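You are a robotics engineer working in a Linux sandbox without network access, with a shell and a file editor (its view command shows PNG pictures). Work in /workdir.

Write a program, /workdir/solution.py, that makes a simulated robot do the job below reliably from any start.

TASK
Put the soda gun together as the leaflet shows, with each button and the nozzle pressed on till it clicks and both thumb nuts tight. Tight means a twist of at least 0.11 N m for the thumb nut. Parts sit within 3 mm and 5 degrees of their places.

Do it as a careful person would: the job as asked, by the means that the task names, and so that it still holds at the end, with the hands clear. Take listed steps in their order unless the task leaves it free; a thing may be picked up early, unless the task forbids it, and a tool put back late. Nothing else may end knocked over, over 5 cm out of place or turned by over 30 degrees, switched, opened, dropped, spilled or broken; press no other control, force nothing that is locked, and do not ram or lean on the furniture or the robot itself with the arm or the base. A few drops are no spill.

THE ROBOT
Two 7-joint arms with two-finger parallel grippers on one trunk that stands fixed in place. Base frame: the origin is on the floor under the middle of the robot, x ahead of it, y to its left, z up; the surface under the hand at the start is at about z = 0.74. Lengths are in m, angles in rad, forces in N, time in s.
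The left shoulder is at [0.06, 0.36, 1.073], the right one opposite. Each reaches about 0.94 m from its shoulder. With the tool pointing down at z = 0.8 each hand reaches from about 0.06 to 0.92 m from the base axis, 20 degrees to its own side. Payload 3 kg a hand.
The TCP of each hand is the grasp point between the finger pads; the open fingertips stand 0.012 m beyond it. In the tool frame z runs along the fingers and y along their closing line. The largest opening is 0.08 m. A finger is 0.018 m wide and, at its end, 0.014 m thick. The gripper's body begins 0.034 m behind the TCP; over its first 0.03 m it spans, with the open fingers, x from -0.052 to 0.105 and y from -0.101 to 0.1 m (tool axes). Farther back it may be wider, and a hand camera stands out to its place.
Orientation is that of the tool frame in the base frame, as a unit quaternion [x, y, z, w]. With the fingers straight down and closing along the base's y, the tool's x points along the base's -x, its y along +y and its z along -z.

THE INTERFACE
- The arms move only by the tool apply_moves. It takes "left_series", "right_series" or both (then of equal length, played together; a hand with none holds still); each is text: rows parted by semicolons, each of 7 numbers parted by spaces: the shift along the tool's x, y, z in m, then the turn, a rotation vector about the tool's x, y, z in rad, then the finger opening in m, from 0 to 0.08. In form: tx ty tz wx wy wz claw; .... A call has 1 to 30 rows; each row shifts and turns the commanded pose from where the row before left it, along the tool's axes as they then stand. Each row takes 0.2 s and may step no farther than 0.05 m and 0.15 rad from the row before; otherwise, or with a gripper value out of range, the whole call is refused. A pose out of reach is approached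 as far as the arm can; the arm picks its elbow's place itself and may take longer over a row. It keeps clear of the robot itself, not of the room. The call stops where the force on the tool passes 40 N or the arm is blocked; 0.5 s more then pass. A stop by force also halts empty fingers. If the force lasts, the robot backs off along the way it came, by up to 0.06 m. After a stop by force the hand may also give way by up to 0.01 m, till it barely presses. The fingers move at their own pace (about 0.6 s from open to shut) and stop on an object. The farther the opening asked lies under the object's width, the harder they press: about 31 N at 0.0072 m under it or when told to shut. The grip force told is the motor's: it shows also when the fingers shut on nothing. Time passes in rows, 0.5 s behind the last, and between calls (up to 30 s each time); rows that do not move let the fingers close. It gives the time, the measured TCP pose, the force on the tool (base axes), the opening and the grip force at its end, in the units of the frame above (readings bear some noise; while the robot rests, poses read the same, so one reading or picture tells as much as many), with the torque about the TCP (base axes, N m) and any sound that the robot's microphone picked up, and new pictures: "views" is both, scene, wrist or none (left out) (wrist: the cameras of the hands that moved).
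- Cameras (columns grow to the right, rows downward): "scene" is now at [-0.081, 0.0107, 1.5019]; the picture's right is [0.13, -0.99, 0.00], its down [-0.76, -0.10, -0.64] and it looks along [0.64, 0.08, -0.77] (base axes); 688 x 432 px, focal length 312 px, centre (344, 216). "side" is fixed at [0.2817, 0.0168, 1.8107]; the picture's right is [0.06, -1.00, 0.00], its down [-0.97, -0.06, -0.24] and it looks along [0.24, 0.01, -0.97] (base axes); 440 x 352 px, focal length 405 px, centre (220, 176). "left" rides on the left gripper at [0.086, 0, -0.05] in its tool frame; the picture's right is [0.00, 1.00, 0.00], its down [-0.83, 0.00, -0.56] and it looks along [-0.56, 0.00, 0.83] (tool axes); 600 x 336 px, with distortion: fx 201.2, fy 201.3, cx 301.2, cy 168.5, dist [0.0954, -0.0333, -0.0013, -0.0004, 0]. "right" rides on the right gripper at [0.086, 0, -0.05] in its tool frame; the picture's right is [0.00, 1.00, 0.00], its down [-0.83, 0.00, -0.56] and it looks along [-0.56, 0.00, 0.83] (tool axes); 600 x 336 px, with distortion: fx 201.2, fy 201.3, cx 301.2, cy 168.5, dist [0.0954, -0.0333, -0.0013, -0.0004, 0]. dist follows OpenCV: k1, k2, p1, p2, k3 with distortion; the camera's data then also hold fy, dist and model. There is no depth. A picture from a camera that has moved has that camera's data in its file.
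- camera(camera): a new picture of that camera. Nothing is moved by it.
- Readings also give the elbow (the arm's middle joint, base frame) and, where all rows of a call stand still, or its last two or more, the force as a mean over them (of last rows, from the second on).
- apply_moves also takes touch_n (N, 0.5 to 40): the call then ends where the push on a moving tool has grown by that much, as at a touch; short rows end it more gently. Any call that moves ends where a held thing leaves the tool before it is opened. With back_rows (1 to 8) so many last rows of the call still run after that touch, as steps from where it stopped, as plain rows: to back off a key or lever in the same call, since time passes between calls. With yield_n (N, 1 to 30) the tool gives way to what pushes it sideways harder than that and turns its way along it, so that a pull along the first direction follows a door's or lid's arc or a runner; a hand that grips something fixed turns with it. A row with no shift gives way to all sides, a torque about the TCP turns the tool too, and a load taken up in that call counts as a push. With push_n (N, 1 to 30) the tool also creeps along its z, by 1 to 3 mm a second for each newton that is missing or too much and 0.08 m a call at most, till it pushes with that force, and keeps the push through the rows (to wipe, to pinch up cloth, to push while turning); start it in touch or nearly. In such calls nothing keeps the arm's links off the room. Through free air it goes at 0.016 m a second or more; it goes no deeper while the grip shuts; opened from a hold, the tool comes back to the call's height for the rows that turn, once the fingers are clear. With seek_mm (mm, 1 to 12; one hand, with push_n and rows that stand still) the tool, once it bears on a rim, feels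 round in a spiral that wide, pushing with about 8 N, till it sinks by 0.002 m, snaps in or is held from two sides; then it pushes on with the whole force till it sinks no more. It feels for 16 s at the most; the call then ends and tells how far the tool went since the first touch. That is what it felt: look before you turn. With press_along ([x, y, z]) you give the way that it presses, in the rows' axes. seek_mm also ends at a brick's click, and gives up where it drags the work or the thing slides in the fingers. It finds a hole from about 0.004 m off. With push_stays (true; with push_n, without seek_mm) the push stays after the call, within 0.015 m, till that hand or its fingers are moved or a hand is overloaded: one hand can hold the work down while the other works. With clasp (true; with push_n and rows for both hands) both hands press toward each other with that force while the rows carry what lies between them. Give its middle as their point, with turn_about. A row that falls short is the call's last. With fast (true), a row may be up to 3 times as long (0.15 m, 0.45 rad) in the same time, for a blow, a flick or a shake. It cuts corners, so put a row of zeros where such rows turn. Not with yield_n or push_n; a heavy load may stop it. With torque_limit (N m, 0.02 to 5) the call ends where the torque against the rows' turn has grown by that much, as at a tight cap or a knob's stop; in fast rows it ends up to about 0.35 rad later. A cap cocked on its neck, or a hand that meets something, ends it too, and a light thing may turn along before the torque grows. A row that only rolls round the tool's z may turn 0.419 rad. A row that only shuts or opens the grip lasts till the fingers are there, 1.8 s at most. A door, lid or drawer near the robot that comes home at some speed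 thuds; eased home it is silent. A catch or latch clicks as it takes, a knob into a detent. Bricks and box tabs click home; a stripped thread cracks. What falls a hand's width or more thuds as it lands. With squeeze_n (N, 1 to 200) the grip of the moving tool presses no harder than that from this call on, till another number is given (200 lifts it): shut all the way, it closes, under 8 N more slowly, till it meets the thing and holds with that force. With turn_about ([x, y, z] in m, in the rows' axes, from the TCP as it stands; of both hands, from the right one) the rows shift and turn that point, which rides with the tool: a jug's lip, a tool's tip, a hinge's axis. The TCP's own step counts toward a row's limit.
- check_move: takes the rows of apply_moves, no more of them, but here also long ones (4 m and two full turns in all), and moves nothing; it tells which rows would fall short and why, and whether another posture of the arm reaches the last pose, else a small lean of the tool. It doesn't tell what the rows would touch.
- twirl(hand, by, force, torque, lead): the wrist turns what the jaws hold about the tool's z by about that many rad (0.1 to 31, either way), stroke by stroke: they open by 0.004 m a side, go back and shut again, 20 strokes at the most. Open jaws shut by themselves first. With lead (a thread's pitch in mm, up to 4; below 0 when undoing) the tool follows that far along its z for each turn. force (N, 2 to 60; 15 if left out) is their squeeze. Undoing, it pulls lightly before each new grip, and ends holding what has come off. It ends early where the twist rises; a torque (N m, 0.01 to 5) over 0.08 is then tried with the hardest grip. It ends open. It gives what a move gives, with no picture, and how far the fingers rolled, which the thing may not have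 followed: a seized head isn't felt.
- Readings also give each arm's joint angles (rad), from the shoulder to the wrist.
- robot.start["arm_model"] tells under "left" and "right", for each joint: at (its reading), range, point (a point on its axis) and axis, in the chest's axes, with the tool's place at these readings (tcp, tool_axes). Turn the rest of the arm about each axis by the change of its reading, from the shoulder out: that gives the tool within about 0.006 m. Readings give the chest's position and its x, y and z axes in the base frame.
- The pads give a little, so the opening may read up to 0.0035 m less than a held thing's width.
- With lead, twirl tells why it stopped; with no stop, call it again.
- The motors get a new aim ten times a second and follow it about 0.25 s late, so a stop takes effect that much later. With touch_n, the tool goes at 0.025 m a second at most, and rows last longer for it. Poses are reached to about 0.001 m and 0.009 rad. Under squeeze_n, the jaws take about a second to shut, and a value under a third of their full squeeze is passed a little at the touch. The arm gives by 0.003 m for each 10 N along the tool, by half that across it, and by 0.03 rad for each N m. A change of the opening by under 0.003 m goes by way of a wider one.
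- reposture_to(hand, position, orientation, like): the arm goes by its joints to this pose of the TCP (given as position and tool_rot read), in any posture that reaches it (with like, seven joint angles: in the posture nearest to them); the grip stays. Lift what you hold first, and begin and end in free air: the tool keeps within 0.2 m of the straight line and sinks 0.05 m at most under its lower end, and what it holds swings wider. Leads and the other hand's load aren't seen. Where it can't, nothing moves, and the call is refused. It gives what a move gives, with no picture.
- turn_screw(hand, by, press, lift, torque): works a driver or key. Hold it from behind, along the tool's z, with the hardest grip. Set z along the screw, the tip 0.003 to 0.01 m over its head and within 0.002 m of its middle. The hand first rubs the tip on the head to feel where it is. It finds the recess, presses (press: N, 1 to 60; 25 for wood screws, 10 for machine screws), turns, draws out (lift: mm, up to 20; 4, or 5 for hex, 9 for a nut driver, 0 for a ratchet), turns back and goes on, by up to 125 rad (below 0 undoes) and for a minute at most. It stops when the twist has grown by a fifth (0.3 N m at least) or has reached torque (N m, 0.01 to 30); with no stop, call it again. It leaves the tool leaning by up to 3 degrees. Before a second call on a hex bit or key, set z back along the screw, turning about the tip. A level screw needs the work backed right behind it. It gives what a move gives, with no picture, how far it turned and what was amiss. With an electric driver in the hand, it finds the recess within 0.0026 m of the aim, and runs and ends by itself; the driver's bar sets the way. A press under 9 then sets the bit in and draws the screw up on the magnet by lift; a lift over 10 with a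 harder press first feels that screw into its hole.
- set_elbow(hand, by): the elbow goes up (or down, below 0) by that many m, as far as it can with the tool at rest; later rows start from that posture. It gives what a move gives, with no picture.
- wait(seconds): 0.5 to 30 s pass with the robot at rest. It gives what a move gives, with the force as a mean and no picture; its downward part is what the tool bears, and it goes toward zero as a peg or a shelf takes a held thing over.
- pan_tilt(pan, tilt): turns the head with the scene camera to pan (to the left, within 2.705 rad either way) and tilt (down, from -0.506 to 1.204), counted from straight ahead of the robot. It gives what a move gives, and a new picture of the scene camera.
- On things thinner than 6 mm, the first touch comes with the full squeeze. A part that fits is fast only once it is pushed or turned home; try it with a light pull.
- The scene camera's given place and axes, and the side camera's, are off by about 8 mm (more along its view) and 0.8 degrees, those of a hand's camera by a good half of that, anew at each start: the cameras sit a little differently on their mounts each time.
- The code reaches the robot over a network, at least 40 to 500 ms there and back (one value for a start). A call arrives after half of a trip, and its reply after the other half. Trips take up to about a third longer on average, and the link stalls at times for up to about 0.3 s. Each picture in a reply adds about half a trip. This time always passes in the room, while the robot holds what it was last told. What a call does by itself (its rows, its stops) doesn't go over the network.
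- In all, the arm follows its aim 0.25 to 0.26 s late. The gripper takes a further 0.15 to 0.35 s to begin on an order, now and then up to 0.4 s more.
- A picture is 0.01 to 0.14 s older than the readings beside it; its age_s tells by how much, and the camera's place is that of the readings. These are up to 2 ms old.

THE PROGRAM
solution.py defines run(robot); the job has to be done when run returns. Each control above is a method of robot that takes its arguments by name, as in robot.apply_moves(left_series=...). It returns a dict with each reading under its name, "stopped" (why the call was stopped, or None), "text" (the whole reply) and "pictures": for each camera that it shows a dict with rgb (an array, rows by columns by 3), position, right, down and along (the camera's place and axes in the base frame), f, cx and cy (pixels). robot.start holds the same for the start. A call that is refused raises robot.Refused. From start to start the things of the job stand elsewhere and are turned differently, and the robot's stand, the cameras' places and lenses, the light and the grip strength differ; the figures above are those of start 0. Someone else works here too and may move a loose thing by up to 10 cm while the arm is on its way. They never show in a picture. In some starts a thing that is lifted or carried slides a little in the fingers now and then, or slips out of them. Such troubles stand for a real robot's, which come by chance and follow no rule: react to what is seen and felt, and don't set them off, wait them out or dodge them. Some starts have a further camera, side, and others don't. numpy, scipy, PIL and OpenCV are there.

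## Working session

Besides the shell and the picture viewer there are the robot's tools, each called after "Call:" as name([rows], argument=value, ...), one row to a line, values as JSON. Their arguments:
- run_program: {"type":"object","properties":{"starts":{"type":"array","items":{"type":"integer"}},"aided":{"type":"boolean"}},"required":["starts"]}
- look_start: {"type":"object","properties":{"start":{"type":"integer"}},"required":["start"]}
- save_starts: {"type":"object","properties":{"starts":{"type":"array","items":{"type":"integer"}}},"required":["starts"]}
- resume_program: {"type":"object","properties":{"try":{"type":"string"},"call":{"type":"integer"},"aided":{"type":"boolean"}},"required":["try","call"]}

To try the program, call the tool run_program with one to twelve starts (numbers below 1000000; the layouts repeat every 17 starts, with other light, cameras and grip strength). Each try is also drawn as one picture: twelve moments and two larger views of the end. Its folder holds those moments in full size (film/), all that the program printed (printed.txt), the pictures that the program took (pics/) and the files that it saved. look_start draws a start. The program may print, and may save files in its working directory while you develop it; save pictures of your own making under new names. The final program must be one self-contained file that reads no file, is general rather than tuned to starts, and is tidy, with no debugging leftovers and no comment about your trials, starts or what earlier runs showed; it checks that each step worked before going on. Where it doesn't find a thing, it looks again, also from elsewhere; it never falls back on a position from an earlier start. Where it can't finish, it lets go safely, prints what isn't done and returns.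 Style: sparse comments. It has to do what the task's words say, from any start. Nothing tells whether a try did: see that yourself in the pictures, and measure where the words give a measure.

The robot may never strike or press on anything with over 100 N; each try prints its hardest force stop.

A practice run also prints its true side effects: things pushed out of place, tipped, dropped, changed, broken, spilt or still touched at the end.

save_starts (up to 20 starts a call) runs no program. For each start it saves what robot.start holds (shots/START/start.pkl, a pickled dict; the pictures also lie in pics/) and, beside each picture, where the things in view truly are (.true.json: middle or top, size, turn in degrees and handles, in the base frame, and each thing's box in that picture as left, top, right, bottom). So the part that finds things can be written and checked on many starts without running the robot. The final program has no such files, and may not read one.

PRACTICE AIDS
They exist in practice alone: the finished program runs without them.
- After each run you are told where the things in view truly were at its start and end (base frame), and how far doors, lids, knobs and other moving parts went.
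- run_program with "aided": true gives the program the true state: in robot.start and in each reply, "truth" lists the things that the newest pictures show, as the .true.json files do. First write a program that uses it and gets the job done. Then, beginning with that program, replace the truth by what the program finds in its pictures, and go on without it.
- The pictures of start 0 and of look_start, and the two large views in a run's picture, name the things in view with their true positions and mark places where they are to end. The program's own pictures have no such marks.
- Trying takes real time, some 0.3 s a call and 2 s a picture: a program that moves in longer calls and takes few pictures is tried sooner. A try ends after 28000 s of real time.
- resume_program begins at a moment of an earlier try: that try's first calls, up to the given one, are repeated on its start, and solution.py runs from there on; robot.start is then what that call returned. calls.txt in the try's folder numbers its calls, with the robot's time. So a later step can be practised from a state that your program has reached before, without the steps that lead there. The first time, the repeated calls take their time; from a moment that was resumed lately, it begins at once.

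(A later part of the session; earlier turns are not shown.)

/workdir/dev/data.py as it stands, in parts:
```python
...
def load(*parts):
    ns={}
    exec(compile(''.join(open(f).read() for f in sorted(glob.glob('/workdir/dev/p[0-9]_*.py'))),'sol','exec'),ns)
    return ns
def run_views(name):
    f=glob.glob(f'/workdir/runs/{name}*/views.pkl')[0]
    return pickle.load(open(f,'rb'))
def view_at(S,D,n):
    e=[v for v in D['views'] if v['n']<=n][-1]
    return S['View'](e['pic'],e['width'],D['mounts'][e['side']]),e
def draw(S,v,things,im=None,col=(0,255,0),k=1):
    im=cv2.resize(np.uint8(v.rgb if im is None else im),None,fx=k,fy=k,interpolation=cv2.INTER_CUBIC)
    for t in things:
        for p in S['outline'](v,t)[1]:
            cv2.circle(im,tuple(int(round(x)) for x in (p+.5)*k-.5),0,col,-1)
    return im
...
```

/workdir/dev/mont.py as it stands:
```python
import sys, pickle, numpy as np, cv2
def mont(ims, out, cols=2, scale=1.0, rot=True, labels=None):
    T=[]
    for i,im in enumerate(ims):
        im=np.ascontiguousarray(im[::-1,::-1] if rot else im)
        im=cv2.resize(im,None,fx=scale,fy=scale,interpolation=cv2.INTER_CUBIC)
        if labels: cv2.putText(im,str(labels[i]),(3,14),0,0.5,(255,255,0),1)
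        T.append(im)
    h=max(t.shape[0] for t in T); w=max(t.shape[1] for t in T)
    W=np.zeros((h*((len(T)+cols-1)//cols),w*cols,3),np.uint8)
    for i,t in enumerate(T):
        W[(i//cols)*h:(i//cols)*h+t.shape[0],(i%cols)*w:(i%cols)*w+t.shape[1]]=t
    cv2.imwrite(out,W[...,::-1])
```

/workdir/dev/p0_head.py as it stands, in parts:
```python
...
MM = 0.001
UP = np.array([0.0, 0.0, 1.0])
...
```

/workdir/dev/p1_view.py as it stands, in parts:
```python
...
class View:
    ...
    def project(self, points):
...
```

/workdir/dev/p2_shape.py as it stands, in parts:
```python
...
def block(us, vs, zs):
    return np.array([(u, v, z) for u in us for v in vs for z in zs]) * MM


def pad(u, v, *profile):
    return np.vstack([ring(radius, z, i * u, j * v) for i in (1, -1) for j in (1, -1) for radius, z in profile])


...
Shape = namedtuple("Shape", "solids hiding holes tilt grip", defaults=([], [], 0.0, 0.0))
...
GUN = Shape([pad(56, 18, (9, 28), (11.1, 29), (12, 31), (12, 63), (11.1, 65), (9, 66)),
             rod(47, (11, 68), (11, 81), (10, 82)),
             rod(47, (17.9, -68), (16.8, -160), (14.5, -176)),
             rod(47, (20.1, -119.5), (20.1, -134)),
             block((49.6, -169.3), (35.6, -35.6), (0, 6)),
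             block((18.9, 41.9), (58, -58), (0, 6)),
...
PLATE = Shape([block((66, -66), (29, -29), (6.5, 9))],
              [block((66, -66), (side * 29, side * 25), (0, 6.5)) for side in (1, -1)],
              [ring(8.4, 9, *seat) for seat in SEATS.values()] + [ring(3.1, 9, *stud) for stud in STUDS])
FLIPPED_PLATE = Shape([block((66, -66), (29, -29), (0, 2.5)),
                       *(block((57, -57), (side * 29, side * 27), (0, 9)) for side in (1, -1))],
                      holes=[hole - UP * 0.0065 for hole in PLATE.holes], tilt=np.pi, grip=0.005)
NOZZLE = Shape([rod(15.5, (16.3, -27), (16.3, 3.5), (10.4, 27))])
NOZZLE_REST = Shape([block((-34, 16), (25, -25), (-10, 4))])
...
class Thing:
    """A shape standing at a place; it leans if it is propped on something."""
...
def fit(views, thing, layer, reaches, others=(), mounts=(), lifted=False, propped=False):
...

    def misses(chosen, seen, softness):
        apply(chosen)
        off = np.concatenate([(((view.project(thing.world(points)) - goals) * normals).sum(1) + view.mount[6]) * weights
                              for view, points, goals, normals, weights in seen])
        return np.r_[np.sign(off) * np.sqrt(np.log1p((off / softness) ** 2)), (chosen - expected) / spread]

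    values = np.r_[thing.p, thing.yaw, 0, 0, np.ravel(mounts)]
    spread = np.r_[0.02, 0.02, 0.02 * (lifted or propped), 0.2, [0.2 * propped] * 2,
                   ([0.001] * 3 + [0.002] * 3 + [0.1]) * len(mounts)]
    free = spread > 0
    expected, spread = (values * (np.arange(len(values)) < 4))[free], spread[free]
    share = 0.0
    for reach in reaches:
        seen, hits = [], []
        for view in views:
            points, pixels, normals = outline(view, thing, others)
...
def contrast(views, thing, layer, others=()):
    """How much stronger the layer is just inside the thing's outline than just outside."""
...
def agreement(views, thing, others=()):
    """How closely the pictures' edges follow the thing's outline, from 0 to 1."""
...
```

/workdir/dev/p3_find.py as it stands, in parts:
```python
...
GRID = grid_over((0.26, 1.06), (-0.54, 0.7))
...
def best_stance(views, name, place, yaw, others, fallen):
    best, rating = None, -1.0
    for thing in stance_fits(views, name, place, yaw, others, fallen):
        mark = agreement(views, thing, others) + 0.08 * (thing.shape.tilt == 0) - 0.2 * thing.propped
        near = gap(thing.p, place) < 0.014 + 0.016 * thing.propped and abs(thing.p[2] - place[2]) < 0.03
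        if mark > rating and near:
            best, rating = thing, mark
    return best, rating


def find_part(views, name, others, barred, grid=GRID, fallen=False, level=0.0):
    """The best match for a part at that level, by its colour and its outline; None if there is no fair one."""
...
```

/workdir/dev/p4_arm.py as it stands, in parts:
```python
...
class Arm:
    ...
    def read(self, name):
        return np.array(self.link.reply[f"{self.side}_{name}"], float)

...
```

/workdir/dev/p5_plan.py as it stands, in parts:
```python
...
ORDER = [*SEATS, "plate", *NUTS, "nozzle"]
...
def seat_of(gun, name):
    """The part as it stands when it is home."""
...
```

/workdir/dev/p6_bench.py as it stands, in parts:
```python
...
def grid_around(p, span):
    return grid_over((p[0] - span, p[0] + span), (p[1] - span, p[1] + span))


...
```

```bash
cd /workdir; python3 dev/drops.py 027 330 | head -120; nproc
```

```text
== 027_start17

red #58: T(63,89,8)95 S(61,86,-0)96 P0.45 s(61,86,-0)96 G D
red #94: T(128,-293,8)95 !#158 it is not in sight !#222 it is not in sight !#286 it is not in sight LOST
orange #400: T(-20,1,77)138 S(-26,1,67)96 P- s(-22,4,66)180 P- s(-23,4,71)0 P0.90 s(-17,2,70)96 P- s(-17,1,68)96 P0.71 T(120,76,8)95 s- S(116,80,-0)96 P0.37 s(117,79,-0)96 G !#514 on it as they should P0.37 T(113,74,8)95 s(110,78,-0)96 P0.40 s(109,78,0)96 G !#532 on it as they should P0.40 T(105,73,8)95 s(102,76,-0)96 P0.42 s(10 ...  P0.40 T(105,73,8)95 s(102,76,-0)96 P0.42 s(102,76,-0)96 G D
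orange #551: T(-45,565,-592)95 !#615 it is not in sight !#679 it is not in sight !#743 it is not in sight LOST
plate #761: T(5,109,4)180 S(5,110,-0)0 P- s(5,109,-0)0 P0.20 T(-4,155,4)180 s(-3,156,-0)0 P0.22 s(-3,156,-0)0 G M
plate #813: T(-6,190,4)0 S(-6,191,0)0 P0.20 s(-6,191,0)0 G M T(0,0,119)0
front nut #876: T(67,41,10)0 S(66,42,0)0 P0.74 s(66,42,0)0 G D
front nut #915: T(43,-82,10)180 S(43,-81,0)180 P0.48 s(42,-81,0)180 G D P0.68 T(-19,107,10)180 s(-19,108,0)180 G D P0.17 T(-18,111,10)62 s(-23,109,0)62 P0.46 s(-22,109,-0)62 G D P0.47 T(-21,107,11)90 s(-26,108,-0)90 P0.46 s(-26,108,0)90 G D P0.47 T(-20,106,11)90 s(-25,107,-0)90 P0.47 s(-26,107,-0)90 G D P0.47 T(-19,104,11)90 s(- ... 0.47 s(-26,105,-0)90 G D !#1432 nut it can't be fetched LOST
rear nut #1447: T(-61,12,85)0 S(-61,13,75)0 P0.31 s(-61,13,75)0 G M
nozzle #1540: T(331,-37,16)90 S(331,-36,0)0 P0.08 s(330,-36,0)0 G M
nozzle #1578: T(126,8,16)90 S(126,9,0)0 P0.09 s(126,9,0)0 G M
== 027_start20

blue #122: T(-108,167,8)95 S(-110,166,-0)96 P0.59 s(-110,166,-0)96 G D
blue #163: T(4,120,8)180 S(5,120,0)180 P0.62 s(6,119,-0)180 G D P0.40 T(-20,330,8)95 s(-22,333,-0)96 P0.32 s(-23,333,0)96 G D P0.80 T(-24,333,8)95 s(-20,332,-0)96 G D P0.40 T(-20,334,8)0 s(-19,333,0)0 G M
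orange #352: T(-20,56,8)95 S(-16,56,-0)96 P0.77 s(-16,57,-0)96 G D
orange #390: T(102,178,8)95 S(105,179,-0)96 P0.60 s(105,180,-0)96 G D P0.30 T(-24,336,8)0 s(-24,336,-0)0 P0.30 s(-24,336,-0)0 G M
plate #482: !#486 not reach [0.701 0.065 0.911] !#489 not reach [0.699 0.066 0.916] !#492 not reach [0.698 0.067 0.918] LOST
nozzle #533: T(114,-0,16)90 S(115,-0,0)0 P0.11 s(114,0,0)0 G M
nozzle #572: T(144,-110,16)90 S(145,-110,-0)0 P- s(145,-110,0)0 P0.38 T(144,-103,15)90 s(146,-102,-0)0 P- s(145,-102,-0)0 P0.36 s(145,-102,-0)0 P- s(145,-102,-0)0 P0.38 T(144,-94,15)90 s(145,-94,-0)0 P0.84 s(145,-94,-0)0 G D P0.16 T(-22,184,15)90 s(-21,185,0)0 G M
== 027_start21

green #90: T(13,14,74)95 S(13,11,66)96 P- s(13,12,67)96 P0.21 T(-25,47,8)95 s- S(-26,45,-0)96 P0.86 s(-26,45,-0)96 G !#187 on it as they should P- T(-29,50,8)96 s(-30,48,0)96 P0.87 s(-30,48,0)96 G D
green #211: T(-14,-99,8)95 S(-14,-101,-0)96 P0.86 s(-14,-101,-0)96 G D P0.64 T(85,170,8)95 s(82,172,-0)96 P0.63 s(82,172,-0)96 G D P0.13 T(75,171,8)0 s(76,173,0)0 G M
yellow #388: T(74,28,8)0 S(70,26,0)96 P- s(74,29,0)0 P- s(75,28,0)0 !#426 hand can get at it P- s(74,29,0)0 !#434 hand can get at it P- s(75,28,0)0 !#442 hand can get at it LOST
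plate #526: T(10,104,14)9 !#590 it is not in sight !#654 it is not in sight !#718 it is not in sight LOST
rear nut #932: T(-65,67,11)90 S(-65,63,-0)90 P0.52 s(-64,64,-0)62 P0.51 s- !#1024 it is not in sight S(-65,63,0)90 P0.51 s(-64,64,0)62 P0.51 s- !#1140 it is not in sight S(-65,63,0)90 P0.51 s(-64,64,-0)62 P0.51 s(-64,64,0)62 G !#1203 along as the tool got LOST
nozzle #1223: T(137,5,16)90 S(137,6,0)0 P0.14 s(137,6,-0)0 G M
nozzle #1266: T(122,4,16)90 S(122,5,0)0 P0.14 s(121,5,0)0 G M
== 027_start23

red #63: T(89,-24,8)95 S(86,-22,-0)96 P- s(86,-22,-0)96 !#90 hand can get at it P- s(86,-22,-0)96 !#96 hand can get at it P- s(86,-22,-0)96 P0.43 T(99,-61,8)95 s(99,-64,-0)96 P0.48 s(98,-64,-0)96 G D
red #133: T(225,104,8)0 S(224,104,0)0 P0.17 s(225,104,-0)0 G M
white #268: T(-25,180,8)0 S(-25,180,0)0 P0.17 s(-25,180,0)0 G M
white #307: T(-35,8,74)95 S(564,-339,0)96 P- s- S(226,-164,-0)96 P- s- S(-183,-153,-0)96 P- s- S(-37,11,66)96 P- s(-37,11,67)96 P0.71 T(-38,25,74)180 s(-38,25,66)180 P0.95 s(-38,25,66)180 G D P0.21 T(31,120,8)95 s(33,118,0)96 P0.44 s(33,117,-0)96 G D P0.45 T(25,126,8)95 s(28,123,0)96 P0.45 s(28,123,-0)96 G D P0.45 s(35,117,-0)96 ... 0.44 s(35,118,-0)96 G D !#797 white it can't be fetched LOST
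plate #840: T(-66,94,4)180 S(-65,94,-0)0 P- s(-66,95,-0)0 P0.18 T(-76,149,4)180 s(-78,149,-0)0 P0.20 s(-77,149,-0)0 G M
plate #897: T(32,-85,8)174 S(31,-84,-0)0 P- s(31,-85,-0)0 P- T(47,-90,4)180 s(50,-90,-0)0 P- s(49,-89,-0)0 P- T(105,-90,4)180 s(106,-89,-0)0 P- T(161,-100,4)180 s(163,-100,-0)0 P0.32 T(219,-90,4)180 s(218,-89,-0)0 P0.43 s(219,-90,-0)0 G M T(0,1,121)180 !#1002 has slipped in the fingers D P0.21 T(103,194,4)180 s(103,195,-0)0 P0.2 ... 4)180 s(103,195,-0)0 P0.20 s(105,195,-0)0 G M T(-2,1,121)179
front nut #1057: T(44,-2,85)90 S(41,2,74)90 P- s(41,1,74)90 P0.50 T(46,15,88)135 s(43,16,70)0 P0.80 s(43,16,73)62 P0.87 s(43,16,69)0 P0.85 s(41,13,71)90 P- s(44,16,71)0 P0.82 s(43,16,69)0 G M
front nut #1171: T(112,9,11)90 S(108,11,0)90 P- s(108,11,-0)90 !#1196 hand can get at it P- s(108,11,-0)90 !#1200 hand can get at it P- s(108,11,0)90 !#1204 hand can get at it LOST
rear nut #1223: T(-81,52,10)0 S(-81,52,0)0 P0.48 s(-82,52,-0)0 G D P0.17 T(31,192,10)0 s(30,193,-0)0 G M !#1304 does not turn down tight T(-55,0,85)0 S(-55,-0,75)0 P0.30 s(-56,1,76)0 G M !#1380 does not turn down tight !#1385 is now the measured one LOST
nozzle #1410: T(291,-86,16)90 S(291,-86,0)0 P0.15 s(292,-86,-0)0 G M
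nozzle #1449: T(77,-106,16)90 S(77,-106,-0)0 P0.50 s(77,-106,-0)0 G D P0.46 T(33,194,15)90 s(33,194,-0)0 P0.43 s(32,195,-0)0 G D P0.46 s(32,193,-0)0 G M
== 027_start26

red #60: T(33,-2,74)0 S(33,-2,67)0 P0.77 s(33,-2,67)0 G M
red #120: T(47,20,74)0 S(47,20,66)0 P0.38 s(46,20,67)0 G M
orange #314: T(-16,12,75)91 S(-15,8,67)96 P- s(-15,8,67)96 P0.12 T(-29,93,8)95 s- S(-27,94,-0)0 P0.64 s(-31,96,-0)96 P0.86 s(-31,96,0)96 G !#405 along as the tool got P0.85 s(-31,96,0)96 G !#419 on it as they should P0.89 T(-28,91,8)95 s(-31,94,-0)96 P0.73 s(-31,93,-0)96 G D
orange #438: T(115,399,8)95 S(111,400,-0)96 P- s(117,397,0)96 P- s- !#531 it is not in sight S(117,397,0)96 P- s- !#620 it is not in sight S(115,400,0)0 P- s(117,397,0)96 P- s- !#713 it is not in sight LOST
plate #730: T(27,105,19)167 !#793 it is not in sight !#857 it is not in sight !#922 it is not in sight LOST
rear nut #1135: T(-76,-119,10)65 S(-81,-123,0)62 P0.72 s(-80,-122,-0)62 G !#1167 along as the tool got P0.72 s(-80,-122,0)62 G D P0.28 T(143,135,10)62 s(142,140,0)62 P0.30 s(143,139,0)62 G D P0.11 T(130,135,10)0 s(130,135,0)0 G M
nozzle #1266: T(365,-153,16)90 S(366,-153,0)0 P0.39 s(365,-153,-0)0 G M
nozzle #1305: T(95,-98,16)90 S(95,-100,-0)0 P0.63 s(94,-98,0)0 G D P0.23 T(138,135,16)90 s(138,134,0)0 P0.32 s(138,134,0)0 G D P0.23 T(131,146,15)90 s(131,145,-0)0 P0.23 s(131,145,-0)0 G M
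2
```

```bash
cd /workdir/dev; cat t39.py; cat data.py; python3 t40.py plate 027_start23 027_start17 027_start21 027_start26 2>&1 | cut -c1-220
```

```text
from data import *
S=load()
rows=[]
for run,n0,p,k0 in (('027_start21',526,(.732-.104,-.0798+.010),8),('027_start26',730,(.7333-.105,-.1304+.027),8),('027_start17',761,(.6821-.109,.025),8),('027_start17',813,(.6821-.19,.014),8)):
    D=run_views(run); es=[e for e in D['views'] if e['n']>n0]; ims=[]
    for e in es[k0:k0+8:2] if run!='027_start17' else es[k0:k0+2]:
        v=S['View'](e['pic'],e['width'],D['mounts'][e['side']]); c=v.project(np.array([*p,.75])).astype(int)
        im=np.pad(S['draw'](S,v,[]) if 0 else draw(S,v,[],im=255*(v.rgb/255)**.7,k=2),((300,300),(300,300),(0,0)))
        c=np.clip(c,0,[600,336]); ims.append(im[c[1]*2+150:c[1]*2+450,c[0]*2+150:c[0]*2+450])
    rows+=ims
cv2.imwrite('/workdir/v/a.png',np.vstack([np.hstack(rows[i:i+4]) for i in (0,4,8)])[...,::-1])
import sys, glob, pickle, json, numpy as np, cv2
sys.path.insert(0,'/workdir/dev')
from mont import mont
np.set_printoptions(suppress=True,linewidth=200,precision=4)
def survey(s):
    return pickle.load(open(glob.glob(f'/workdir/runs/00[789]_start{s}/shots.pkl')[0],'rb'))
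def truth(s):
    T={}
    for sh in survey(s):
        for t in sh['truth']:
            T[(t['name'],round(t['centre'][0],2),round(t['centre'][1],2))]=t
    return list(T.values())
def load(*parts):
    ns={}
    exec(compile(''.join(open(f).read() for f in sorted(glob.glob('/workdir/dev/p[0-9]_*.py'))),'sol','exec'),ns)
    return ns
def run_views(name):
    f=glob.glob(f'/workdir/runs/{name}*/views.pkl')[0]
    return pickle.load(open(f,'rb'))
def view_at(S,D,n):
    e=[v for v in D['views'] if v['n']<=n][-1]
    return S['View'](e['pic'],e['width'],D['mounts'][e['side']]),e
def draw(S,v,things,im=None,col=(0,255,0),k=1):
    im=cv2.resize(np.uint8(v.rgb if im is None else im),None,fx=k,fy=k,interpolation=cv2.INTER_CUBIC)
    for t in things:
        for p in S['outline'](v,t)[1]:
            cv2.circle(im,tuple(int(round(x)) for x in (p+.5)*k-.5),0,col,-1)
    return im
def sights(run):
    """(name, found, [call numbers of its views])"""
    out=[]; cur=None
    for l in open(glob.glob(f'/workdir/runs/{run}*/log.txt')[0]):
        if l.startswith('>> sight'): cur=[l[9:].strip(),None,[]]
        elif cur and "'views'" in l: cur[2].append(int(l.split()[0][1:]))
        elif cur and l.startswith('<< sight'): cur[1]=l.split()[2]=='True'; out.append(cur); cur=None
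        elif l.startswith('!!'): cur=None
    return out
23 sight 2 #826 tilt 0 z 0.004 peak 0.80 off 0 | 0.84 0.84(0d z-0 o0) 0.29 => tilt 0  off 0.4 c 0.84
23 search8 #844 tilt 180 z 0.004 peak 0.66 off 2 | 0.37 0.81(0d z-5 o1) 0.70 => tilt 180  off 1.1 c 0.83
23 sight 2 #864 tilt 180 z 0.004 peak 0.69 off 0 | 0.22 0.82(0d z-5 o1) 0.50 => tilt 0 propped off 1.1 c 0.83
23 sight 2 #878 tilt 180 z 0.004 peak 0.72 off 2 | 0.29 0.80(0d z-5 o0) 0.58 => tilt 0 propped off 0.5 c 0.71
23 search8 #900 tilt 174 z 0.008 peak 0.64 off 0 | 0.54 0.73(6d z-2 o1) 0.44 => tilt 0  off 0.8 c 0.77
23 sight 2 #920 tilt 174 z 0.008 peak 0.70 off 0 | 0.48 0.85(7d z-2 o1) 0.32 => tilt 0 propped off 1.1 c 0.77
23 sight 2 #933 tilt 180 z 0.004 peak 0.75 off 2 | 0.30 0.85(1d z-6 o1) 0.63 => tilt 0 propped off 0.8 c 0.90
23 sight 2 #954 tilt 180 z 0.004 peak 0.77 off 2 | 0.29 0.86(1d z-6 o1) 0.62 => tilt 0 propped off 0.8 c 0.87
23 sight 2 #966 tilt 180 z 0.004 peak 0.77 off 0 | 0.30 0.85(1d z-5 o1) 0.58 => tilt 0 propped off 0.9 c 0.89
23 sight 2 #979 tilt 180 z 0.004 peak 0.73 off 0 | 0.19 0.89(0d z-6 o0) 0.62 => tilt 0 propped off 0.4 c 0.73
23 sight 2 #1012 tilt 180 z 0.004 peak 0.75 off 0 | 0.26 0.81(1d z-6 o1) 0.61 => tilt 0 propped off 1.1 c 0.77
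17 sight 2 #747 tilt 0 z 0.004 peak 0.77 off 2 | 0.83 0.86(0d z-0 o1) 0.37 => tilt 0  off 1.0 c 0.82
17 search8 #764 tilt 180 z 0.004 peak 0.64 off 0 | 0.39 0.78(0d z-5 o0) 0.65 => tilt 0 propped off 0.5 c 0.75
17 sight 2 #782 tilt 180 z 0.004 peak 0.73 off 0 | 0.27 0.85(1d z-5 o0) 0.62 => tilt 0 propped off 0.2 c 0.79
17 sight 2 #794 tilt 180 z 0.004 peak 0.75 off 3 | 0.36 0.73(1d z-4 o1) 0.54 => tilt 0 propped off 0.8 c 0.76
17 search8 #818 tilt 0 z 0.004 peak 0.66 off 0 | 0.76 0.76(1d z0 o1) 0.31 => tilt 0  off 0.9 c 0.64
17 sight 2 #837 tilt 0 z 0.004 peak 0.79 off 0 | 0.81 0.84(0d z0 o1) 0.24 => tilt 0  off 0.6 c 0.88
21 sight 2 #512 tilt 0 z 0.004 peak 0.75 off 0 | 0.67 0.69(0d z0 o1) 0.30 => tilt 0  off 1.5 c 0.73
21 search8 #529 tilt 9 z 0.014 peak 0.44 off 2 | 0.30 0.52(9d z10 o1) 0.22 => tilt 0 propped off 0.7 c 0.52
21 search8 #549 tilt 9 z 0.014 peak 0.48 off 4 | 0.21 0.47(9d z9 o1) 0.19 => tilt 0 propped off 0.8 c 0.78
26 sight 2 #717 tilt 0 z 0.004 peak 0.75 off 0 | 0.64 0.70(0d z1 o1) 0.29 => tilt 0  off 0.6 c 0.73
26 search8 #733 tilt 167 z 0.019 peak 0.43 off 4 | 0.22 0.50(13d z11 o2) 0.21 => tilt 0 propped off 2.2 c 0.62
26 search8 #753 tilt 167 z 0.019 peak 0.40 off 6 | 0.18 0.41(13d z11 o2) 0.21 => tilt 0 propped off 2.0 c 0.73
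```

```bash
cd /workdir/dev; python3 - <<'E'
import re
p='p2_shape.py'; s=open(p).read()
a=s.index("FLIPPED_PLATE = "); b=s.index("NOZZLE = ")
s=s[:a]+'''FLIPPED_PLATE = Shape([block((66, -66), (29, -29), (1.5, 4))], [], [hole - UP * 5 * MM for hole in PLATE.holes], np.pi)
'''+s[b:]
open(p,'w').write(s)
p='p3_find.py'; s=open(p).read()
s=s.replace("- 0.2 * thing.propped","- 0.1 * thing.propped")
open(p,'w').write(s)
E
(python3 t40.py plate 027_start23 027_start17 027_start21 027_start26 2>&1 | cut -c1-220) & (python3 t40.py nozzle 026_start80 027_start23 027_start20 027_start26 2>&1 | cut -c1-220 > /tmp/n.txt); wait; cat /tmp/n.txt
```

```text
23 sight 2 #826 tilt 0 z 0.004 peak 0.80 off 0 | 0.84 0.84(0d z-0 o0) 0.36 => tilt 0  off 0.4 c 0.84
23 search8 #844 tilt 180 z 0.004 peak 0.66 off 2 | 0.37 0.81(0d z-5 o1) 0.66 => tilt 0 propped off 0.6 c 0.82
23 sight 2 #864 tilt 180 z 0.004 peak 0.69 off 0 | 0.22 0.82(0d z-5 o1) 0.73 => tilt 0 propped off 1.1 c 0.83
23 sight 2 #878 tilt 180 z 0.004 peak 0.72 off 2 | 0.29 0.80(0d z-5 o0) 0.68 => tilt 0 propped off 0.5 c 0.71
23 search8 #900 tilt 174 z 0.008 peak 0.64 off 0 | 0.54 0.73(6d z-2 o1) 0.45 => tilt 0 propped off 1.0 c 0.83
23 sight 2 #920 tilt 174 z 0.008 peak 0.70 off 0 | 0.48 0.85(7d z-2 o1) 0.48 => tilt 0 propped off 1.1 c 0.77
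23 sight 2 #933 tilt 180 z 0.004 peak 0.75 off 2 | 0.30 0.85(1d z-6 o1) 0.59 => tilt 0 propped off 0.8 c 0.90
23 sight 2 #954 tilt 180 z 0.004 peak 0.77 off 2 | 0.29 0.86(1d z-6 o1) 0.64 => tilt 0 propped off 0.8 c 0.87
23 sight 2 #966 tilt 180 z 0.004 peak 0.77 off 0 | 0.30 0.85(1d z-5 o1) 0.70 => tilt 0 propped off 0.9 c 0.89
23 sight 2 #979 tilt 180 z 0.004 peak 0.73 off 0 | 0.19 0.89(0d z-6 o0) 0.67 => tilt 0 propped off 0.4 c 0.73
23 sight 2 #1012 tilt 180 z 0.004 peak 0.75 off 0 | 0.26 0.81(1d z-6 o1) 0.61 => tilt 0 propped off 1.1 c 0.77
17 sight 2 #747 tilt 0 z 0.004 peak 0.77 off 2 | 0.83 0.86(0d z-0 o1) 0.27 => tilt 0  off 1.0 c 0.82
17 search8 #764 tilt 180 z 0.004 peak 0.64 off 0 | 0.39 0.78(0d z-5 o0) 0.66 => tilt 0 propped off 0.5 c 0.75
17 sight 2 #782 tilt 180 z 0.004 peak 0.73 off 0 | 0.27 0.85(1d z-5 o0) 0.73 => tilt 0 propped off 0.2 c 0.79
17 sight 2 #794 tilt 180 z 0.004 peak 0.75 off 3 | 0.36 0.73(1d z-4 o1) 0.67 => tilt 0 propped off 0.8 c 0.76
17 search8 #818 tilt 0 z 0.004 peak 0.66 off 0 | 0.76 0.76(1d z0 o1) 0.33 => tilt 0  off 0.9 c 0.64
17 sight 2 #837 tilt 0 z 0.004 peak 0.79 off 0 | 0.81 0.84(0d z0 o1) 0.20 => tilt 0  off 0.6 c 0.88
21 sight 2 #512 tilt 0 z 0.004 peak 0.75 off 0 | 0.67 0.69(0d z0 o1) 0.30 => tilt 0  off 1.5 c 0.73
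21 search8 #529 tilt 9 z 0.014 peak 0.44 off 2 | 0.30 0.52(9d z10 o1) 0.23 => tilt 0 propped off 0.7 c 0.52
21 search8 #549 tilt 9 z 0.014 peak 0.48 off 4 | 0.21 0.47(9d z9 o1) 0.20 => tilt 0 propped off 0.8 c 0.78
26 sight 2 #717 tilt 0 z 0.004 peak 0.75 off 0 | 0.64 0.70(0d z1 o1) 0.28 => tilt 0  off 0.6 c 0.73
26 search8 #733 tilt 167 z 0.019 peak 0.43 off 4 | 0.22 0.50(13d z11 o2) 0.23 => tilt 0 propped off 2.2 c 0.62
26 search8 #753 tilt 167 z 0.019 peak 0.40 off 6 | 0.18 0.41(13d z11 o2) 0.20 => tilt 0 propped off 2.0 c 0.73
23 sight 2 #1390 tilt 90 z 0.026 peak 0.70 off 3 | 0.36 0.40(11d z4 o7) 0.63 0.57(78d z22 o14) 0.29 0.28(12d z5 o8) 0.28 0.38(35d z13 o11) => tilt 0  off 0.8 c 0.69
23 search8 #1415 tilt 90 z 0.016 peak 0.68 off 4 | 0.40 0.37(11d z2 o5) 0.29 0.36(11d z2 o5) 0.61 0.62(3d z1 o1) 0.35 0.62(5d z2 o2) => tilt 0  off 0.4 c 0.80
23 sight 2 #1433 tilt 90 z 0.016 peak 0.66 off 2 | 0.55 0.53(46d z5 o11) 0.21 0.44(58d z8 o13) 0.28 0.26(8d z1 o4) 0.25 0.29(12d z1 o4) => tilt 0  off 0.6 c 0.74
23 search8 #1454 tilt 90 z 0.016 peak 0.66 off 2 | 0.59 0.57(19d z2 o5) 0.28 0.56(27d z3 o7) 0.40 0.39(24d z1 o8) 0.26 0.38(18d z1 o7) => tilt 0  off 0.6 c 0.84
23 sight 2 #1474 tilt 90 z 0.016 peak 0.65 off 2 | 0.65 0.66(2d z-0 o1) 0.19 0.64(12d z0 o4) 0.35 0.37(13d z1 o5) 0.17 0.38(8d z0 o3) => tilt 0  off 0.7 c 0.76
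23 sight 2 #1495 tilt 90 z 0.015 peak 0.69 off 0 | 0.49 0.42(13d z1 o4) 0.26 0.45(5d z0 o1) 0.27 0.29(14d z0 o5) 0.16 0.22(31d z3 o9) => tilt 0  off 0.6 c 0.68
20 sight 2 #517 tilt 90 z 0.025 peak 0.73 off 0 | 0.27 0.61(21d z11 o6) 0.59 0.56(5d z10 o2) 0.23 0.33(19d z11 o7) 0.25 0.34(24d z11 o8) => tilt 0  off 0.9 c 0.76
20 search8 #538 tilt 90 z 0.016 peak 0.70 off 4 | 0.70 0.70(5d z0 o2) 0.35 0.69(2d z1 o0) 0.44 0.42(14d z1 o6) 0.33 0.41(18d z2 o7) => tilt 0  off 0.3 c 0.80
20 sight 2 #558 tilt 90 z 0.016 peak 0.69 off 3 | 0.56 0.36(3d z2 o1) 0.25 0.39(11d z2 o3) 0.25 0.32(28d z3 o11) 0.24 0.34(27d z2 o11) => tilt 0  off 0.3 c 0.72
20 search8 #577 tilt 90 z 0.016 peak 0.54 off 4 | 0.68 0.69(3d z-0 o1) 0.37 0.68(5d z0 o1) 0.37 0.43(5d z-4 o2) 0.25 0.42(17d z-4 o3) => tilt 0  off 0.9 c 0.83
20 sight 2 #597 tilt 90 z 0.016 peak 0.69 off 2 | 0.60 0.61(5d z1 o2) 0.26 0.62(9d z1 o2) 0.37 0.38(16d z-0 o5) 0.22 0.38(16d z-0 o5) => tilt 0  off 0.2 c 0.72
20 sight 2 #655 tilt 90 z 0.015 peak 0.66 off 2 | 0.63 0.62(13d z0 o4) 0.29 0.62(21d z1 o5) 0.29 0.34(17d z-5 o6) 0.28 0.33(21d z6 o3) => tilt 0  off 0.6 c 0.73
20 sight 2 #678 tilt 90 z 0.015 peak 0.74 off 2 | 0.64 0.66(10d z1 o2) 0.25 0.66(19d z1 o4) 0.21 0.35(34d z7 o10) 0.26 0.38(7d z1 o4) => tilt 0  off 0.9 c 0.69
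26 sight 2 #1254 tilt 90 z 0.025 peak 0.71 off 2 | 0.32 0.51(7d z10 o1) 0.51 0.50(7d z10 o1) 0.21 0.31(19d z10 o8) 0.28 0.31(17d z10 o7) => tilt 0  off 0.7 c 0.72
26 search8 #1271 tilt 90 z 0.016 peak 0.58 off 4 | 0.43 0.44(2d z1 o2) 0.32 0.43(9d z1 o4) 0.45 0.50(1d z3 o2) 0.31 0.50(0d z3 o2) => tilt 0  off 0.8 c 0.79
26 sight 2 #1291 tilt 90 z 0.016 peak 0.71 off 0 | 0.54 0.42(9d z1 o2) 0.22 0.39(23d z2 o6) 0.32 0.31(39d z5 o11) 0.16 0.36(11d z1 o4) => tilt 0  off 0.2 c 0.74
26 search8 #1310 tilt 90 z 0.016 peak 0.60 off 3 | 0.59 0.54(12d z1 o3) 0.28 0.52(12d z1 o3) 0.44 0.44(2d z-1 o2) 0.23 0.44(1d z-1 o2) => tilt 0  off 2.3 c 0.79
26 sight 2 #1331 tilt 90 z 0.016 peak 0.66 off 2 | 0.49 0.39(21d z2 o5) 0.23 0.31(46d z6 o10) 0.28 0.34(13d z-2 o6) 0.20 0.36(31d z4 o9) => tilt 0  off 1.3 c 0.75
26 sight 2 #1354 tilt 90 z 0.016 peak 0.71 off 4 | 0.63 0.63(33d z3 o7) 0.26 0.63(15d z1 o3) 0.27 0.33(22d z1 o8) 0.19 0.33(31d z3 o8) => tilt 0  off 1.0 c 0.73
26 sight 2 #1379 tilt 90 z 0.015 peak 0.75 off 4 | 0.44 0.47(10d z0 o3) 0.19 0.50(6d z-0 o2) 0.23 0.36(14d z2 o4) 0.21 0.36(6d z1 o5) => tilt 0  off 1.2 c 0.66
```

```bash
cd /workdir/dev; python3 - <<'E'
p='p2_shape.py'; s=open(p).read()
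a=s.index("FLIPPED_PLATE = "); b=s.index("NOZZLE = ")
s=s[:a]+'''# Upside down, the plate looks the same but for its face being lower.
FLIPPED_PLATE = Shape(*([points - UP * 5 * MM for points in group] for group in PLATE[:3]), np.pi)
'''+s[b:]
s=s.replace("0.2, [0.2 * propped] * 2,","0.2, 0.2 * propped * (thing.shape is PLATE), 0.2 * propped,")
open(p,'w').write(s)
E
python3 t40.py plate 027_start23 027_start17 2>&1 | cut -c1-220; grep -n -E "^(>>|<<|!!)" ../runs/026_start80/log.txt | sed -n '/nozzle/,$p' | tail -n +1 | grep -v "^.*>> plan_for" | cut -c1-170 | tail -60
```

```text
23 sight 2 #826 tilt 0 z 0.004 peak 0.80 off 0 | 0.84 0.84(0d z-0 o0) 0.19 => tilt 0  off 0.4 c 0.84
23 search8 #844 tilt 180 z 0.004 peak 0.66 off 2 | 0.37 0.81(0d z-5 o1) 0.81 => tilt 180  off 0.6 c 0.82
23 sight 2 #864 tilt 180 z 0.004 peak 0.69 off 0 | 0.22 0.82(0d z-5 o1) 0.79 => tilt 0 propped off 1.1 c 0.83
23 sight 2 #878 tilt 180 z 0.004 peak 0.72 off 2 | 0.29 0.80(0d z-5 o0) 0.78 => tilt 180  off 0.5 c 0.71
23 search8 #900 tilt 174 z 0.008 peak 0.64 off 0 | 0.54 0.73(6d z-2 o1) 0.46 => tilt 0 propped off 1.0 c 0.83
23 sight 2 #920 tilt 174 z 0.008 peak 0.70 off 0 | 0.48 0.85(7d z-2 o1) 0.40 => tilt 0 propped off 1.1 c 0.77
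23 sight 2 #933 tilt 180 z 0.004 peak 0.75 off 2 | 0.30 0.85(1d z-6 o1) 0.74 => tilt 0 propped off 0.8 c 0.90
23 sight 2 #954 tilt 180 z 0.004 peak 0.77 off 2 | 0.29 0.86(1d z-6 o1) 0.76 => tilt 0 propped off 0.8 c 0.87
23 sight 2 #966 tilt 180 z 0.004 peak 0.77 off 0 | 0.30 0.85(1d z-5 o1) 0.81 => tilt 0 propped off 0.9 c 0.89
23 sight 2 #979 tilt 180 z 0.004 peak 0.73 off 0 | 0.19 0.89(0d z-6 o0) 0.78 => tilt 0 propped off 0.4 c 0.73
23 sight 2 #1012 tilt 180 z 0.004 peak 0.75 off 0 | 0.26 0.81(1d z-6 o1) 0.71 => tilt 0 propped off 1.1 c 0.77
17 sight 2 #747 tilt 0 z 0.004 peak 0.77 off 2 | 0.83 0.86(0d z-0 o1) 0.34 => tilt 0  off 1.0 c 0.82
17 search8 #764 tilt 180 z 0.004 peak 0.64 off 0 | 0.39 0.78(0d z-5 o0) 0.77 => tilt 180  off 0.5 c 0.75
17 sight 2 #782 tilt 180 z 0.004 peak 0.73 off 0 | 0.27 0.85(1d z-5 o0) 0.83 => tilt 0 propped off 0.2 c 0.79
17 sight 2 #794 tilt 180 z 0.004 peak 0.75 off 3 | 0.36 0.73(1d z-4 o1) 0.76 => tilt 180  off 0.8 c 0.74
17 search8 #818 tilt 0 z 0.004 peak 0.66 off 0 | 0.76 0.76(1d z0 o1) 0.29 => tilt 0  off 0.9 c 0.64
17 sight 2 #837 tilt 0 z 0.004 peak 0.79 off 0 | 0.81 0.84(0d z0 o1) 0.28 => tilt 0  off 0.6 c 0.88
1943:>> search nozzle
1962:<< search [254.2, -114.7, -0.0] yaw 88 tilt 0
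1964:<< plan_for nozzle None direct True
1965:>> sight nozzle
1973:<< sight False 
1974:>> search nozzle
1993:<< search [254.5, -116.7, -0.0] yaw 88 tilt 0
1995:<< plan_for nozzle None direct True
1996:>> sight nozzle
2004:<< sight False 
2005:>> search nozzle
2024:<< search [254.9, -123.6, -0.0] yaw -86 tilt 0
2026:<< plan_for nozzle None direct True
2027:>> sight nozzle
2035:<< sight False 
2036:>> search nozzle
2055:<< search [259.7, -112.7, 9.6] yaw 88 tilt 0
2057:<< plan_for nozzle cost 0.83 right (0.0, 0.0225, -0.3, 0.0, 0.0) take [259.8, -111.2, 32.1] 1.53 put [504.0, 1.5, 22.5] 1.57 direct False
2058:>> sight nozzle
2066:<< sight False 
2067:>> search nozzle
2087:<< search [259.2, -119.9, 9.6] yaw 89 tilt 0
2089:<< plan_for nozzle cost 0.95 right (0.0, 0.0225, -0.3, 0.0, 0.0) take [259.2, -118.4, 32.1] 1.56 put [504.0, 1.5, 22.5] 1.57 direct False
2090:>> sight nozzle
2098:<< sight False 
2099:>> search nozzle
2119:<< search [259.5, -126.4, 9.6] yaw -87 tilt 0
2121:<< plan_for nozzle None direct True
2122:>> sight nozzle
2130:<< sight False 
2131:>> search nozzle
2150:<< search [254.0, -116.1, -0.0] yaw 89 tilt 0
2152:<< plan_for nozzle None direct True
2153:>> sight nozzle
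2161:<< sight False 
2162:>> search nozzle
2181:<< search [255.1, -115.3, 0.0] yaw 85 tilt 0
2183:<< plan_for nozzle None direct True
2184:>> sight nozzle
2192:<< sight False 
2193:>> search nozzle
2212:<< search [259.5, -121.3, 9.6] yaw 88 tilt 0
2214:<< plan_for nozzle cost 0.96 right (0.0, 0.0225, -0.3, 0.0, 0.0) take [259.6, -119.8, 32.1] 1.54 put [504.0, 1.5, 22.5] 1.57 direct False
2215:>> sight nozzle
2223:<< sight False 
2224:>> search nozzle
2244:<< search [253.8, -116.6, 0.0] yaw 89 tilt 0
2246:<< plan_for nozzle None direct True
2247:>> sight nozzle
2255:<< sight False 
2256:>> search nozzle
2275:<< search [254.4, -112.4, 0.0] yaw 88 tilt 0
2277:<< plan_for nozzle None direct True
2278:>> sight nozzle
2286:<< sight False 
2287:>> search nozzle
2306:<< search [254.2, -116.0, 0.0] yaw 89 tilt 0
2308:<< plan_for nozzle None direct True
2309:>> sight nozzle
2317:<< sight False 
```

```bash
cd /workdir/dev; python3 - <<'E'
p='p2_shape.py'; s=open(p).read()
s=s.replace('''FLIPPED_PLATE = Shape(*([points - UP * 5 * MM for points in group] for group in PLATE[:3]), np.pi)''','''FLIPPED_PLATE = Shape(*([points - UP * 5.5 * MM for points in group] for group in PLATE[:3]), np.pi)''')
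open(p,'w').write(s)
p='p3_find.py'; s=open(p).read()
s=s.replace("agreement(views, thing, others) + 0.08 * (thing.shape.tilt == 0) - 0.1 * thing.propped","agreement(views, thing, others) + (-0.1 if thing.propped else 0.08 * (thing.shape.tilt == 0))")
open(p,'w').write(s)
E
cat > t41.py <<'E'
from data import *
S=load(); globals().update(S)
D=run_views('026_start80'); gun=Thing(GUN,*D['gun'])
others=[gun]+[seat_of(gun,n) for n in ORDER[:-1]]
rows=[]
for lo,hi in ((1943,1962),(1965,1973),(1996,2004),(2058,2066)):
    L=open(glob.glob('/workdir/runs/026_start80*/log.txt')[0]).read().split('\n')[lo:hi]
    ns=[int(l.split()[0][1:]) for l in L if "'views'" in l]
    vs=[view_at(S,D,n)[0] for n in ns]
    c=np.array([.256,-.118,.74]); c=np.array([float(x) for x in sys.argv[1:3]]+[.74]) if len(sys.argv)>1 else c
    grid=grid_around(c,.1)
    r=find_part(vs,'nozzle',others,np.zeros(GRID.shape[:2],bool),grid,True)
    print(ns, r and (r.p, np.degrees(r.yaw), np.degrees(r.shape.tilt), np.degrees(np.arccos(r.lean[2,2])), agreement(vs,r,others), contrast(vs,r,'nozzle',others)))
    for v in vs[:2]:
        q=v.project(c+UP*.02).astype(int); q=np.clip(q,0,[600,336])
        im=np.pad(draw(S,v,[r] if r else [],im=255*(v.rgb/255)**.7,k=2),((300,300),(300,300),(0,0)))
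        rows.append(im[q[1]*2+150:q[1]*2+450,q[0]*2+150:q[0]*2+450])
cv2.imwrite('/workdir/v/a.png',np.vstack([np.hstack(rows[i:i+4]) for i in (0,4)])[...,::-1])
E
grep -E "nozzle" ../runs/026_start80/log.txt | head -12 | cut -c1-400; grep -A12 -i nozzle ../runs/026_start80/printed.txt | head -20; python3 t41.py
```

```text
<< learn gun [682.3, -80.3, 740.0] 90.02 mounts [[-1.7, 0.6, 6.7, -5.8, 2.1, 1.9, -6.0], [0.7, -4.7, 3.4, -0.9, 10.0, 4.1, -115.4]]{'nozzle': [582.6, 33.5], 'plate': [474.5, -257.9], 'red': [585.1, -115.1], 'green': [584.2, -268.0], 'blue': [596.4, -157.2], 'yellow': [525.1, 135.5], 'white': [789.6, 63.6], 'orange': [582.1, 143.2], 'front nut': [800.8, -108.0], 'rear nut': [670.3, -365.6]}
>> plan_for nozzle
<< plan_for nozzle cost 0.48 left (0.003, 0.0225, 0.36, 0.0, 0.0) take [583.1, 32.4, 32.1] 5.15 put [682.3, 13.5, 54.0] 4.71 direct True
>> sight nozzle
>> approach nozzle
<< approach nozzle True
>> grasp nozzle
>> mount_nozzle
!! mount_nozzle the left arm was stopped: stopped in row 1 (left hand): the held thing left the tool; the commanded pose is now the measured one
>> search nozzle
>> plan_for nozzle
<< plan_for nozzle cost 0.57 right (0.0, 0.0225, -0.3, 0.0, 0.0) take [254.5, -112.6, 22.5] 1.52 put [504.0, 1.5, 22.5] 1.57 direct False
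nozzle: the left arm was stopped: stopped in row 1 (left hand): the held thing left the tool; the commanded pose is now the measured one
nozzle: it can't be fetched
nozzle: it can't be fetched
nozzle: it can't be fetched
nozzle: it can't be fetched
nozzle: it can't be fetched
Stopped: the nozzle can't be fitted
Not done: nozzle
gun [682.3, -80.3] 90.02 cpu 498
[1551, 1553, 1555, 1557, 1561, 1563, 1565, 1567] (array([ 0.2543, -0.1203,  0.74  ]), np.float64(272.22587265922783), np.float64(0.0), np.float64(0.0), np.float64(0.32563063699192457), np.float32(0.40712807))
[1572, 1574] None
[1597, 1599] None
[1646, 1649] None
```

```bash
cd /workdir/dev; sed -i 's/for lo,hi in ((1943,1962),(1965,1973),(1996,2004),(2058,2066)):/for lo,hi in ((1943,1962),(1974,1993)):/; s/for v in vs\[:2\]:/for v in (vs[1],vs[2],vs[5],vs[6]) if lo==1943 else (vs[0],vs[3],vs[4],vs[7]):/' t41.py; python3 t41.py 0.583 0.033
```

```text
[1551, 1553, 1555, 1557, 1561, 1563, 1565, 1567] (array([0.6891, 0.0558, 0.74  ]), np.float64(73.86625816497893), np.float64(90.0), np.float64(0.0), np.float64(0.7380397234254261), np.float32(0.6846381))
[1576, 1578, 1580, 1582, 1586, 1588, 1590, 1592] (array([0.6891, 0.0557, 0.74  ]), np.float64(105.38321149496083), np.float64(90.0), np.float64(0.0), np.float64(0.7333969316027034), np.float32(0.6861476))
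```

View /workdir/v/a.png

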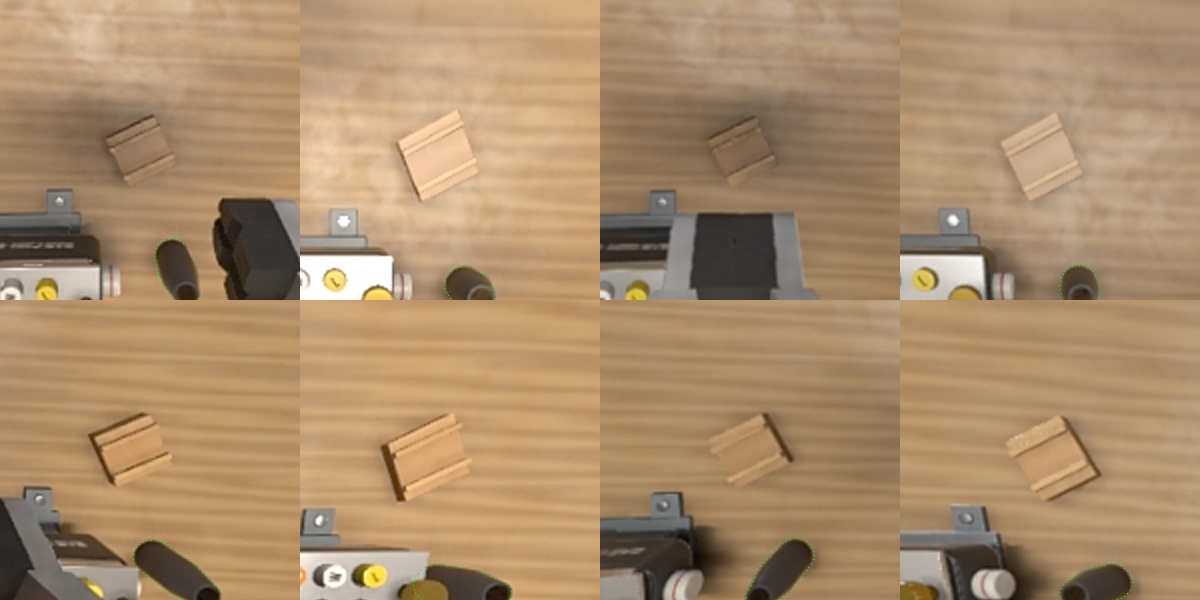

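```bash
cd /workdir/dev; python3 - <<'E'
import glob, json, collections
c=collections.defaultdict(list)
for f in glob.glob('/workdir/shots/*/pics/*.true.json')+glob.glob('/workdir/shots/*/*.true.json'):
    d=json.load(open(f))
    for t in (d if isinstance(d,list) else d.get('things',[])):
        c[t['name']].append(t.get('size'))
for k,v in c.items(): print(k,len(v),v[0])
E
cat slips.py; python3 slips.py 2>&1 | tail -40; ls /workdir/shots | head -30
```

```text
button plate 68 [0.132, 0.058, 0.009]
red button 68 [0.019, 0.019, 0.017]
green button 68 [0.019, 0.019, 0.017]
blue button 68 [0.019, 0.019, 0.017]
yellow button 68 [0.019, 0.019, 0.017]
white button 68 [0.019, 0.019, 0.017]
orange button 68 [0.019, 0.019, 0.017]
thumb nut 136 [0.022, 0.022, 0.02]
nozzle 68 [0.031, 0.031, 0.054]
nozzle rest 68 [0.05, 0.05, 0.014]
yellow dasher 64 [0.027, 0.027, 0.059]
dust cap 108 [0.013, 0.013, 0.021]
red dasher 56 [0.027, 0.027, 0.059]
drying block 20 [0.218, 0.048, 0.02]
purple dasher 4 [0.027, 0.027, 0.059]
leaflet 12 [0.42, 0.193, 0.265]
import glob,re,sys,numpy as np
for f in sorted(glob.glob('/workdir/runs/0*/log.txt')):
    L=open(f).read().split('\n'); gun=None; name=None
    if int(f.split('/')[-2][:3])<int(sys.argv[1]): continue
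    out=[]
    for i,l in enumerate(L):
        if l.startswith('<< learn'): gun=eval(l[l.index('['):l.index(']')+1])
        if l.startswith('>> grasp'): name=l[9:]
        if l.startswith('!!') and ('left the tool' in l or 'slipped' in l) and gun:
            j=max(k for k in range(i) if L[k].startswith('#') and ' w0.' not in L[k] and ' w-0' not in L[k])
            pos=lambda s: eval(s[s.index(' p[')+2:s.index(']',s.index(' p['))+1])
            uv=lambda p: (round(p[1]-gun[1]),round(gun[0]-p[0]),round(p[2]))
            nx=[x for x in L[i:] if x.startswith('<< search') or x.startswith('<< sight True')][:1]
            land=nx and (uv(eval(nx[0][nx[0].index('['):nx[0].index(']')+1])),nx[0].split('tilt')[-1])
            out.append(f"   {name}: {uv(pos(L[j]))} -> {uv(pos(L[j+1])) if L[j+1].startswith('#') else ''} lands {land}")
    print(f.split('/')[-2],len(out)); 
    for o in out: print(o)
Traceback (most recent call last):
  File "/workdir/dev/slips.py", line 4, in <module>
    if int(f.split('/')[-2][:3])<int(sys.argv[1]): continue
                                     ~~~~~~~~^^^
IndexError: list index out of range
0
1
10
11
12
13
14
15
16
2
3
4
5
6
7
8
9
```

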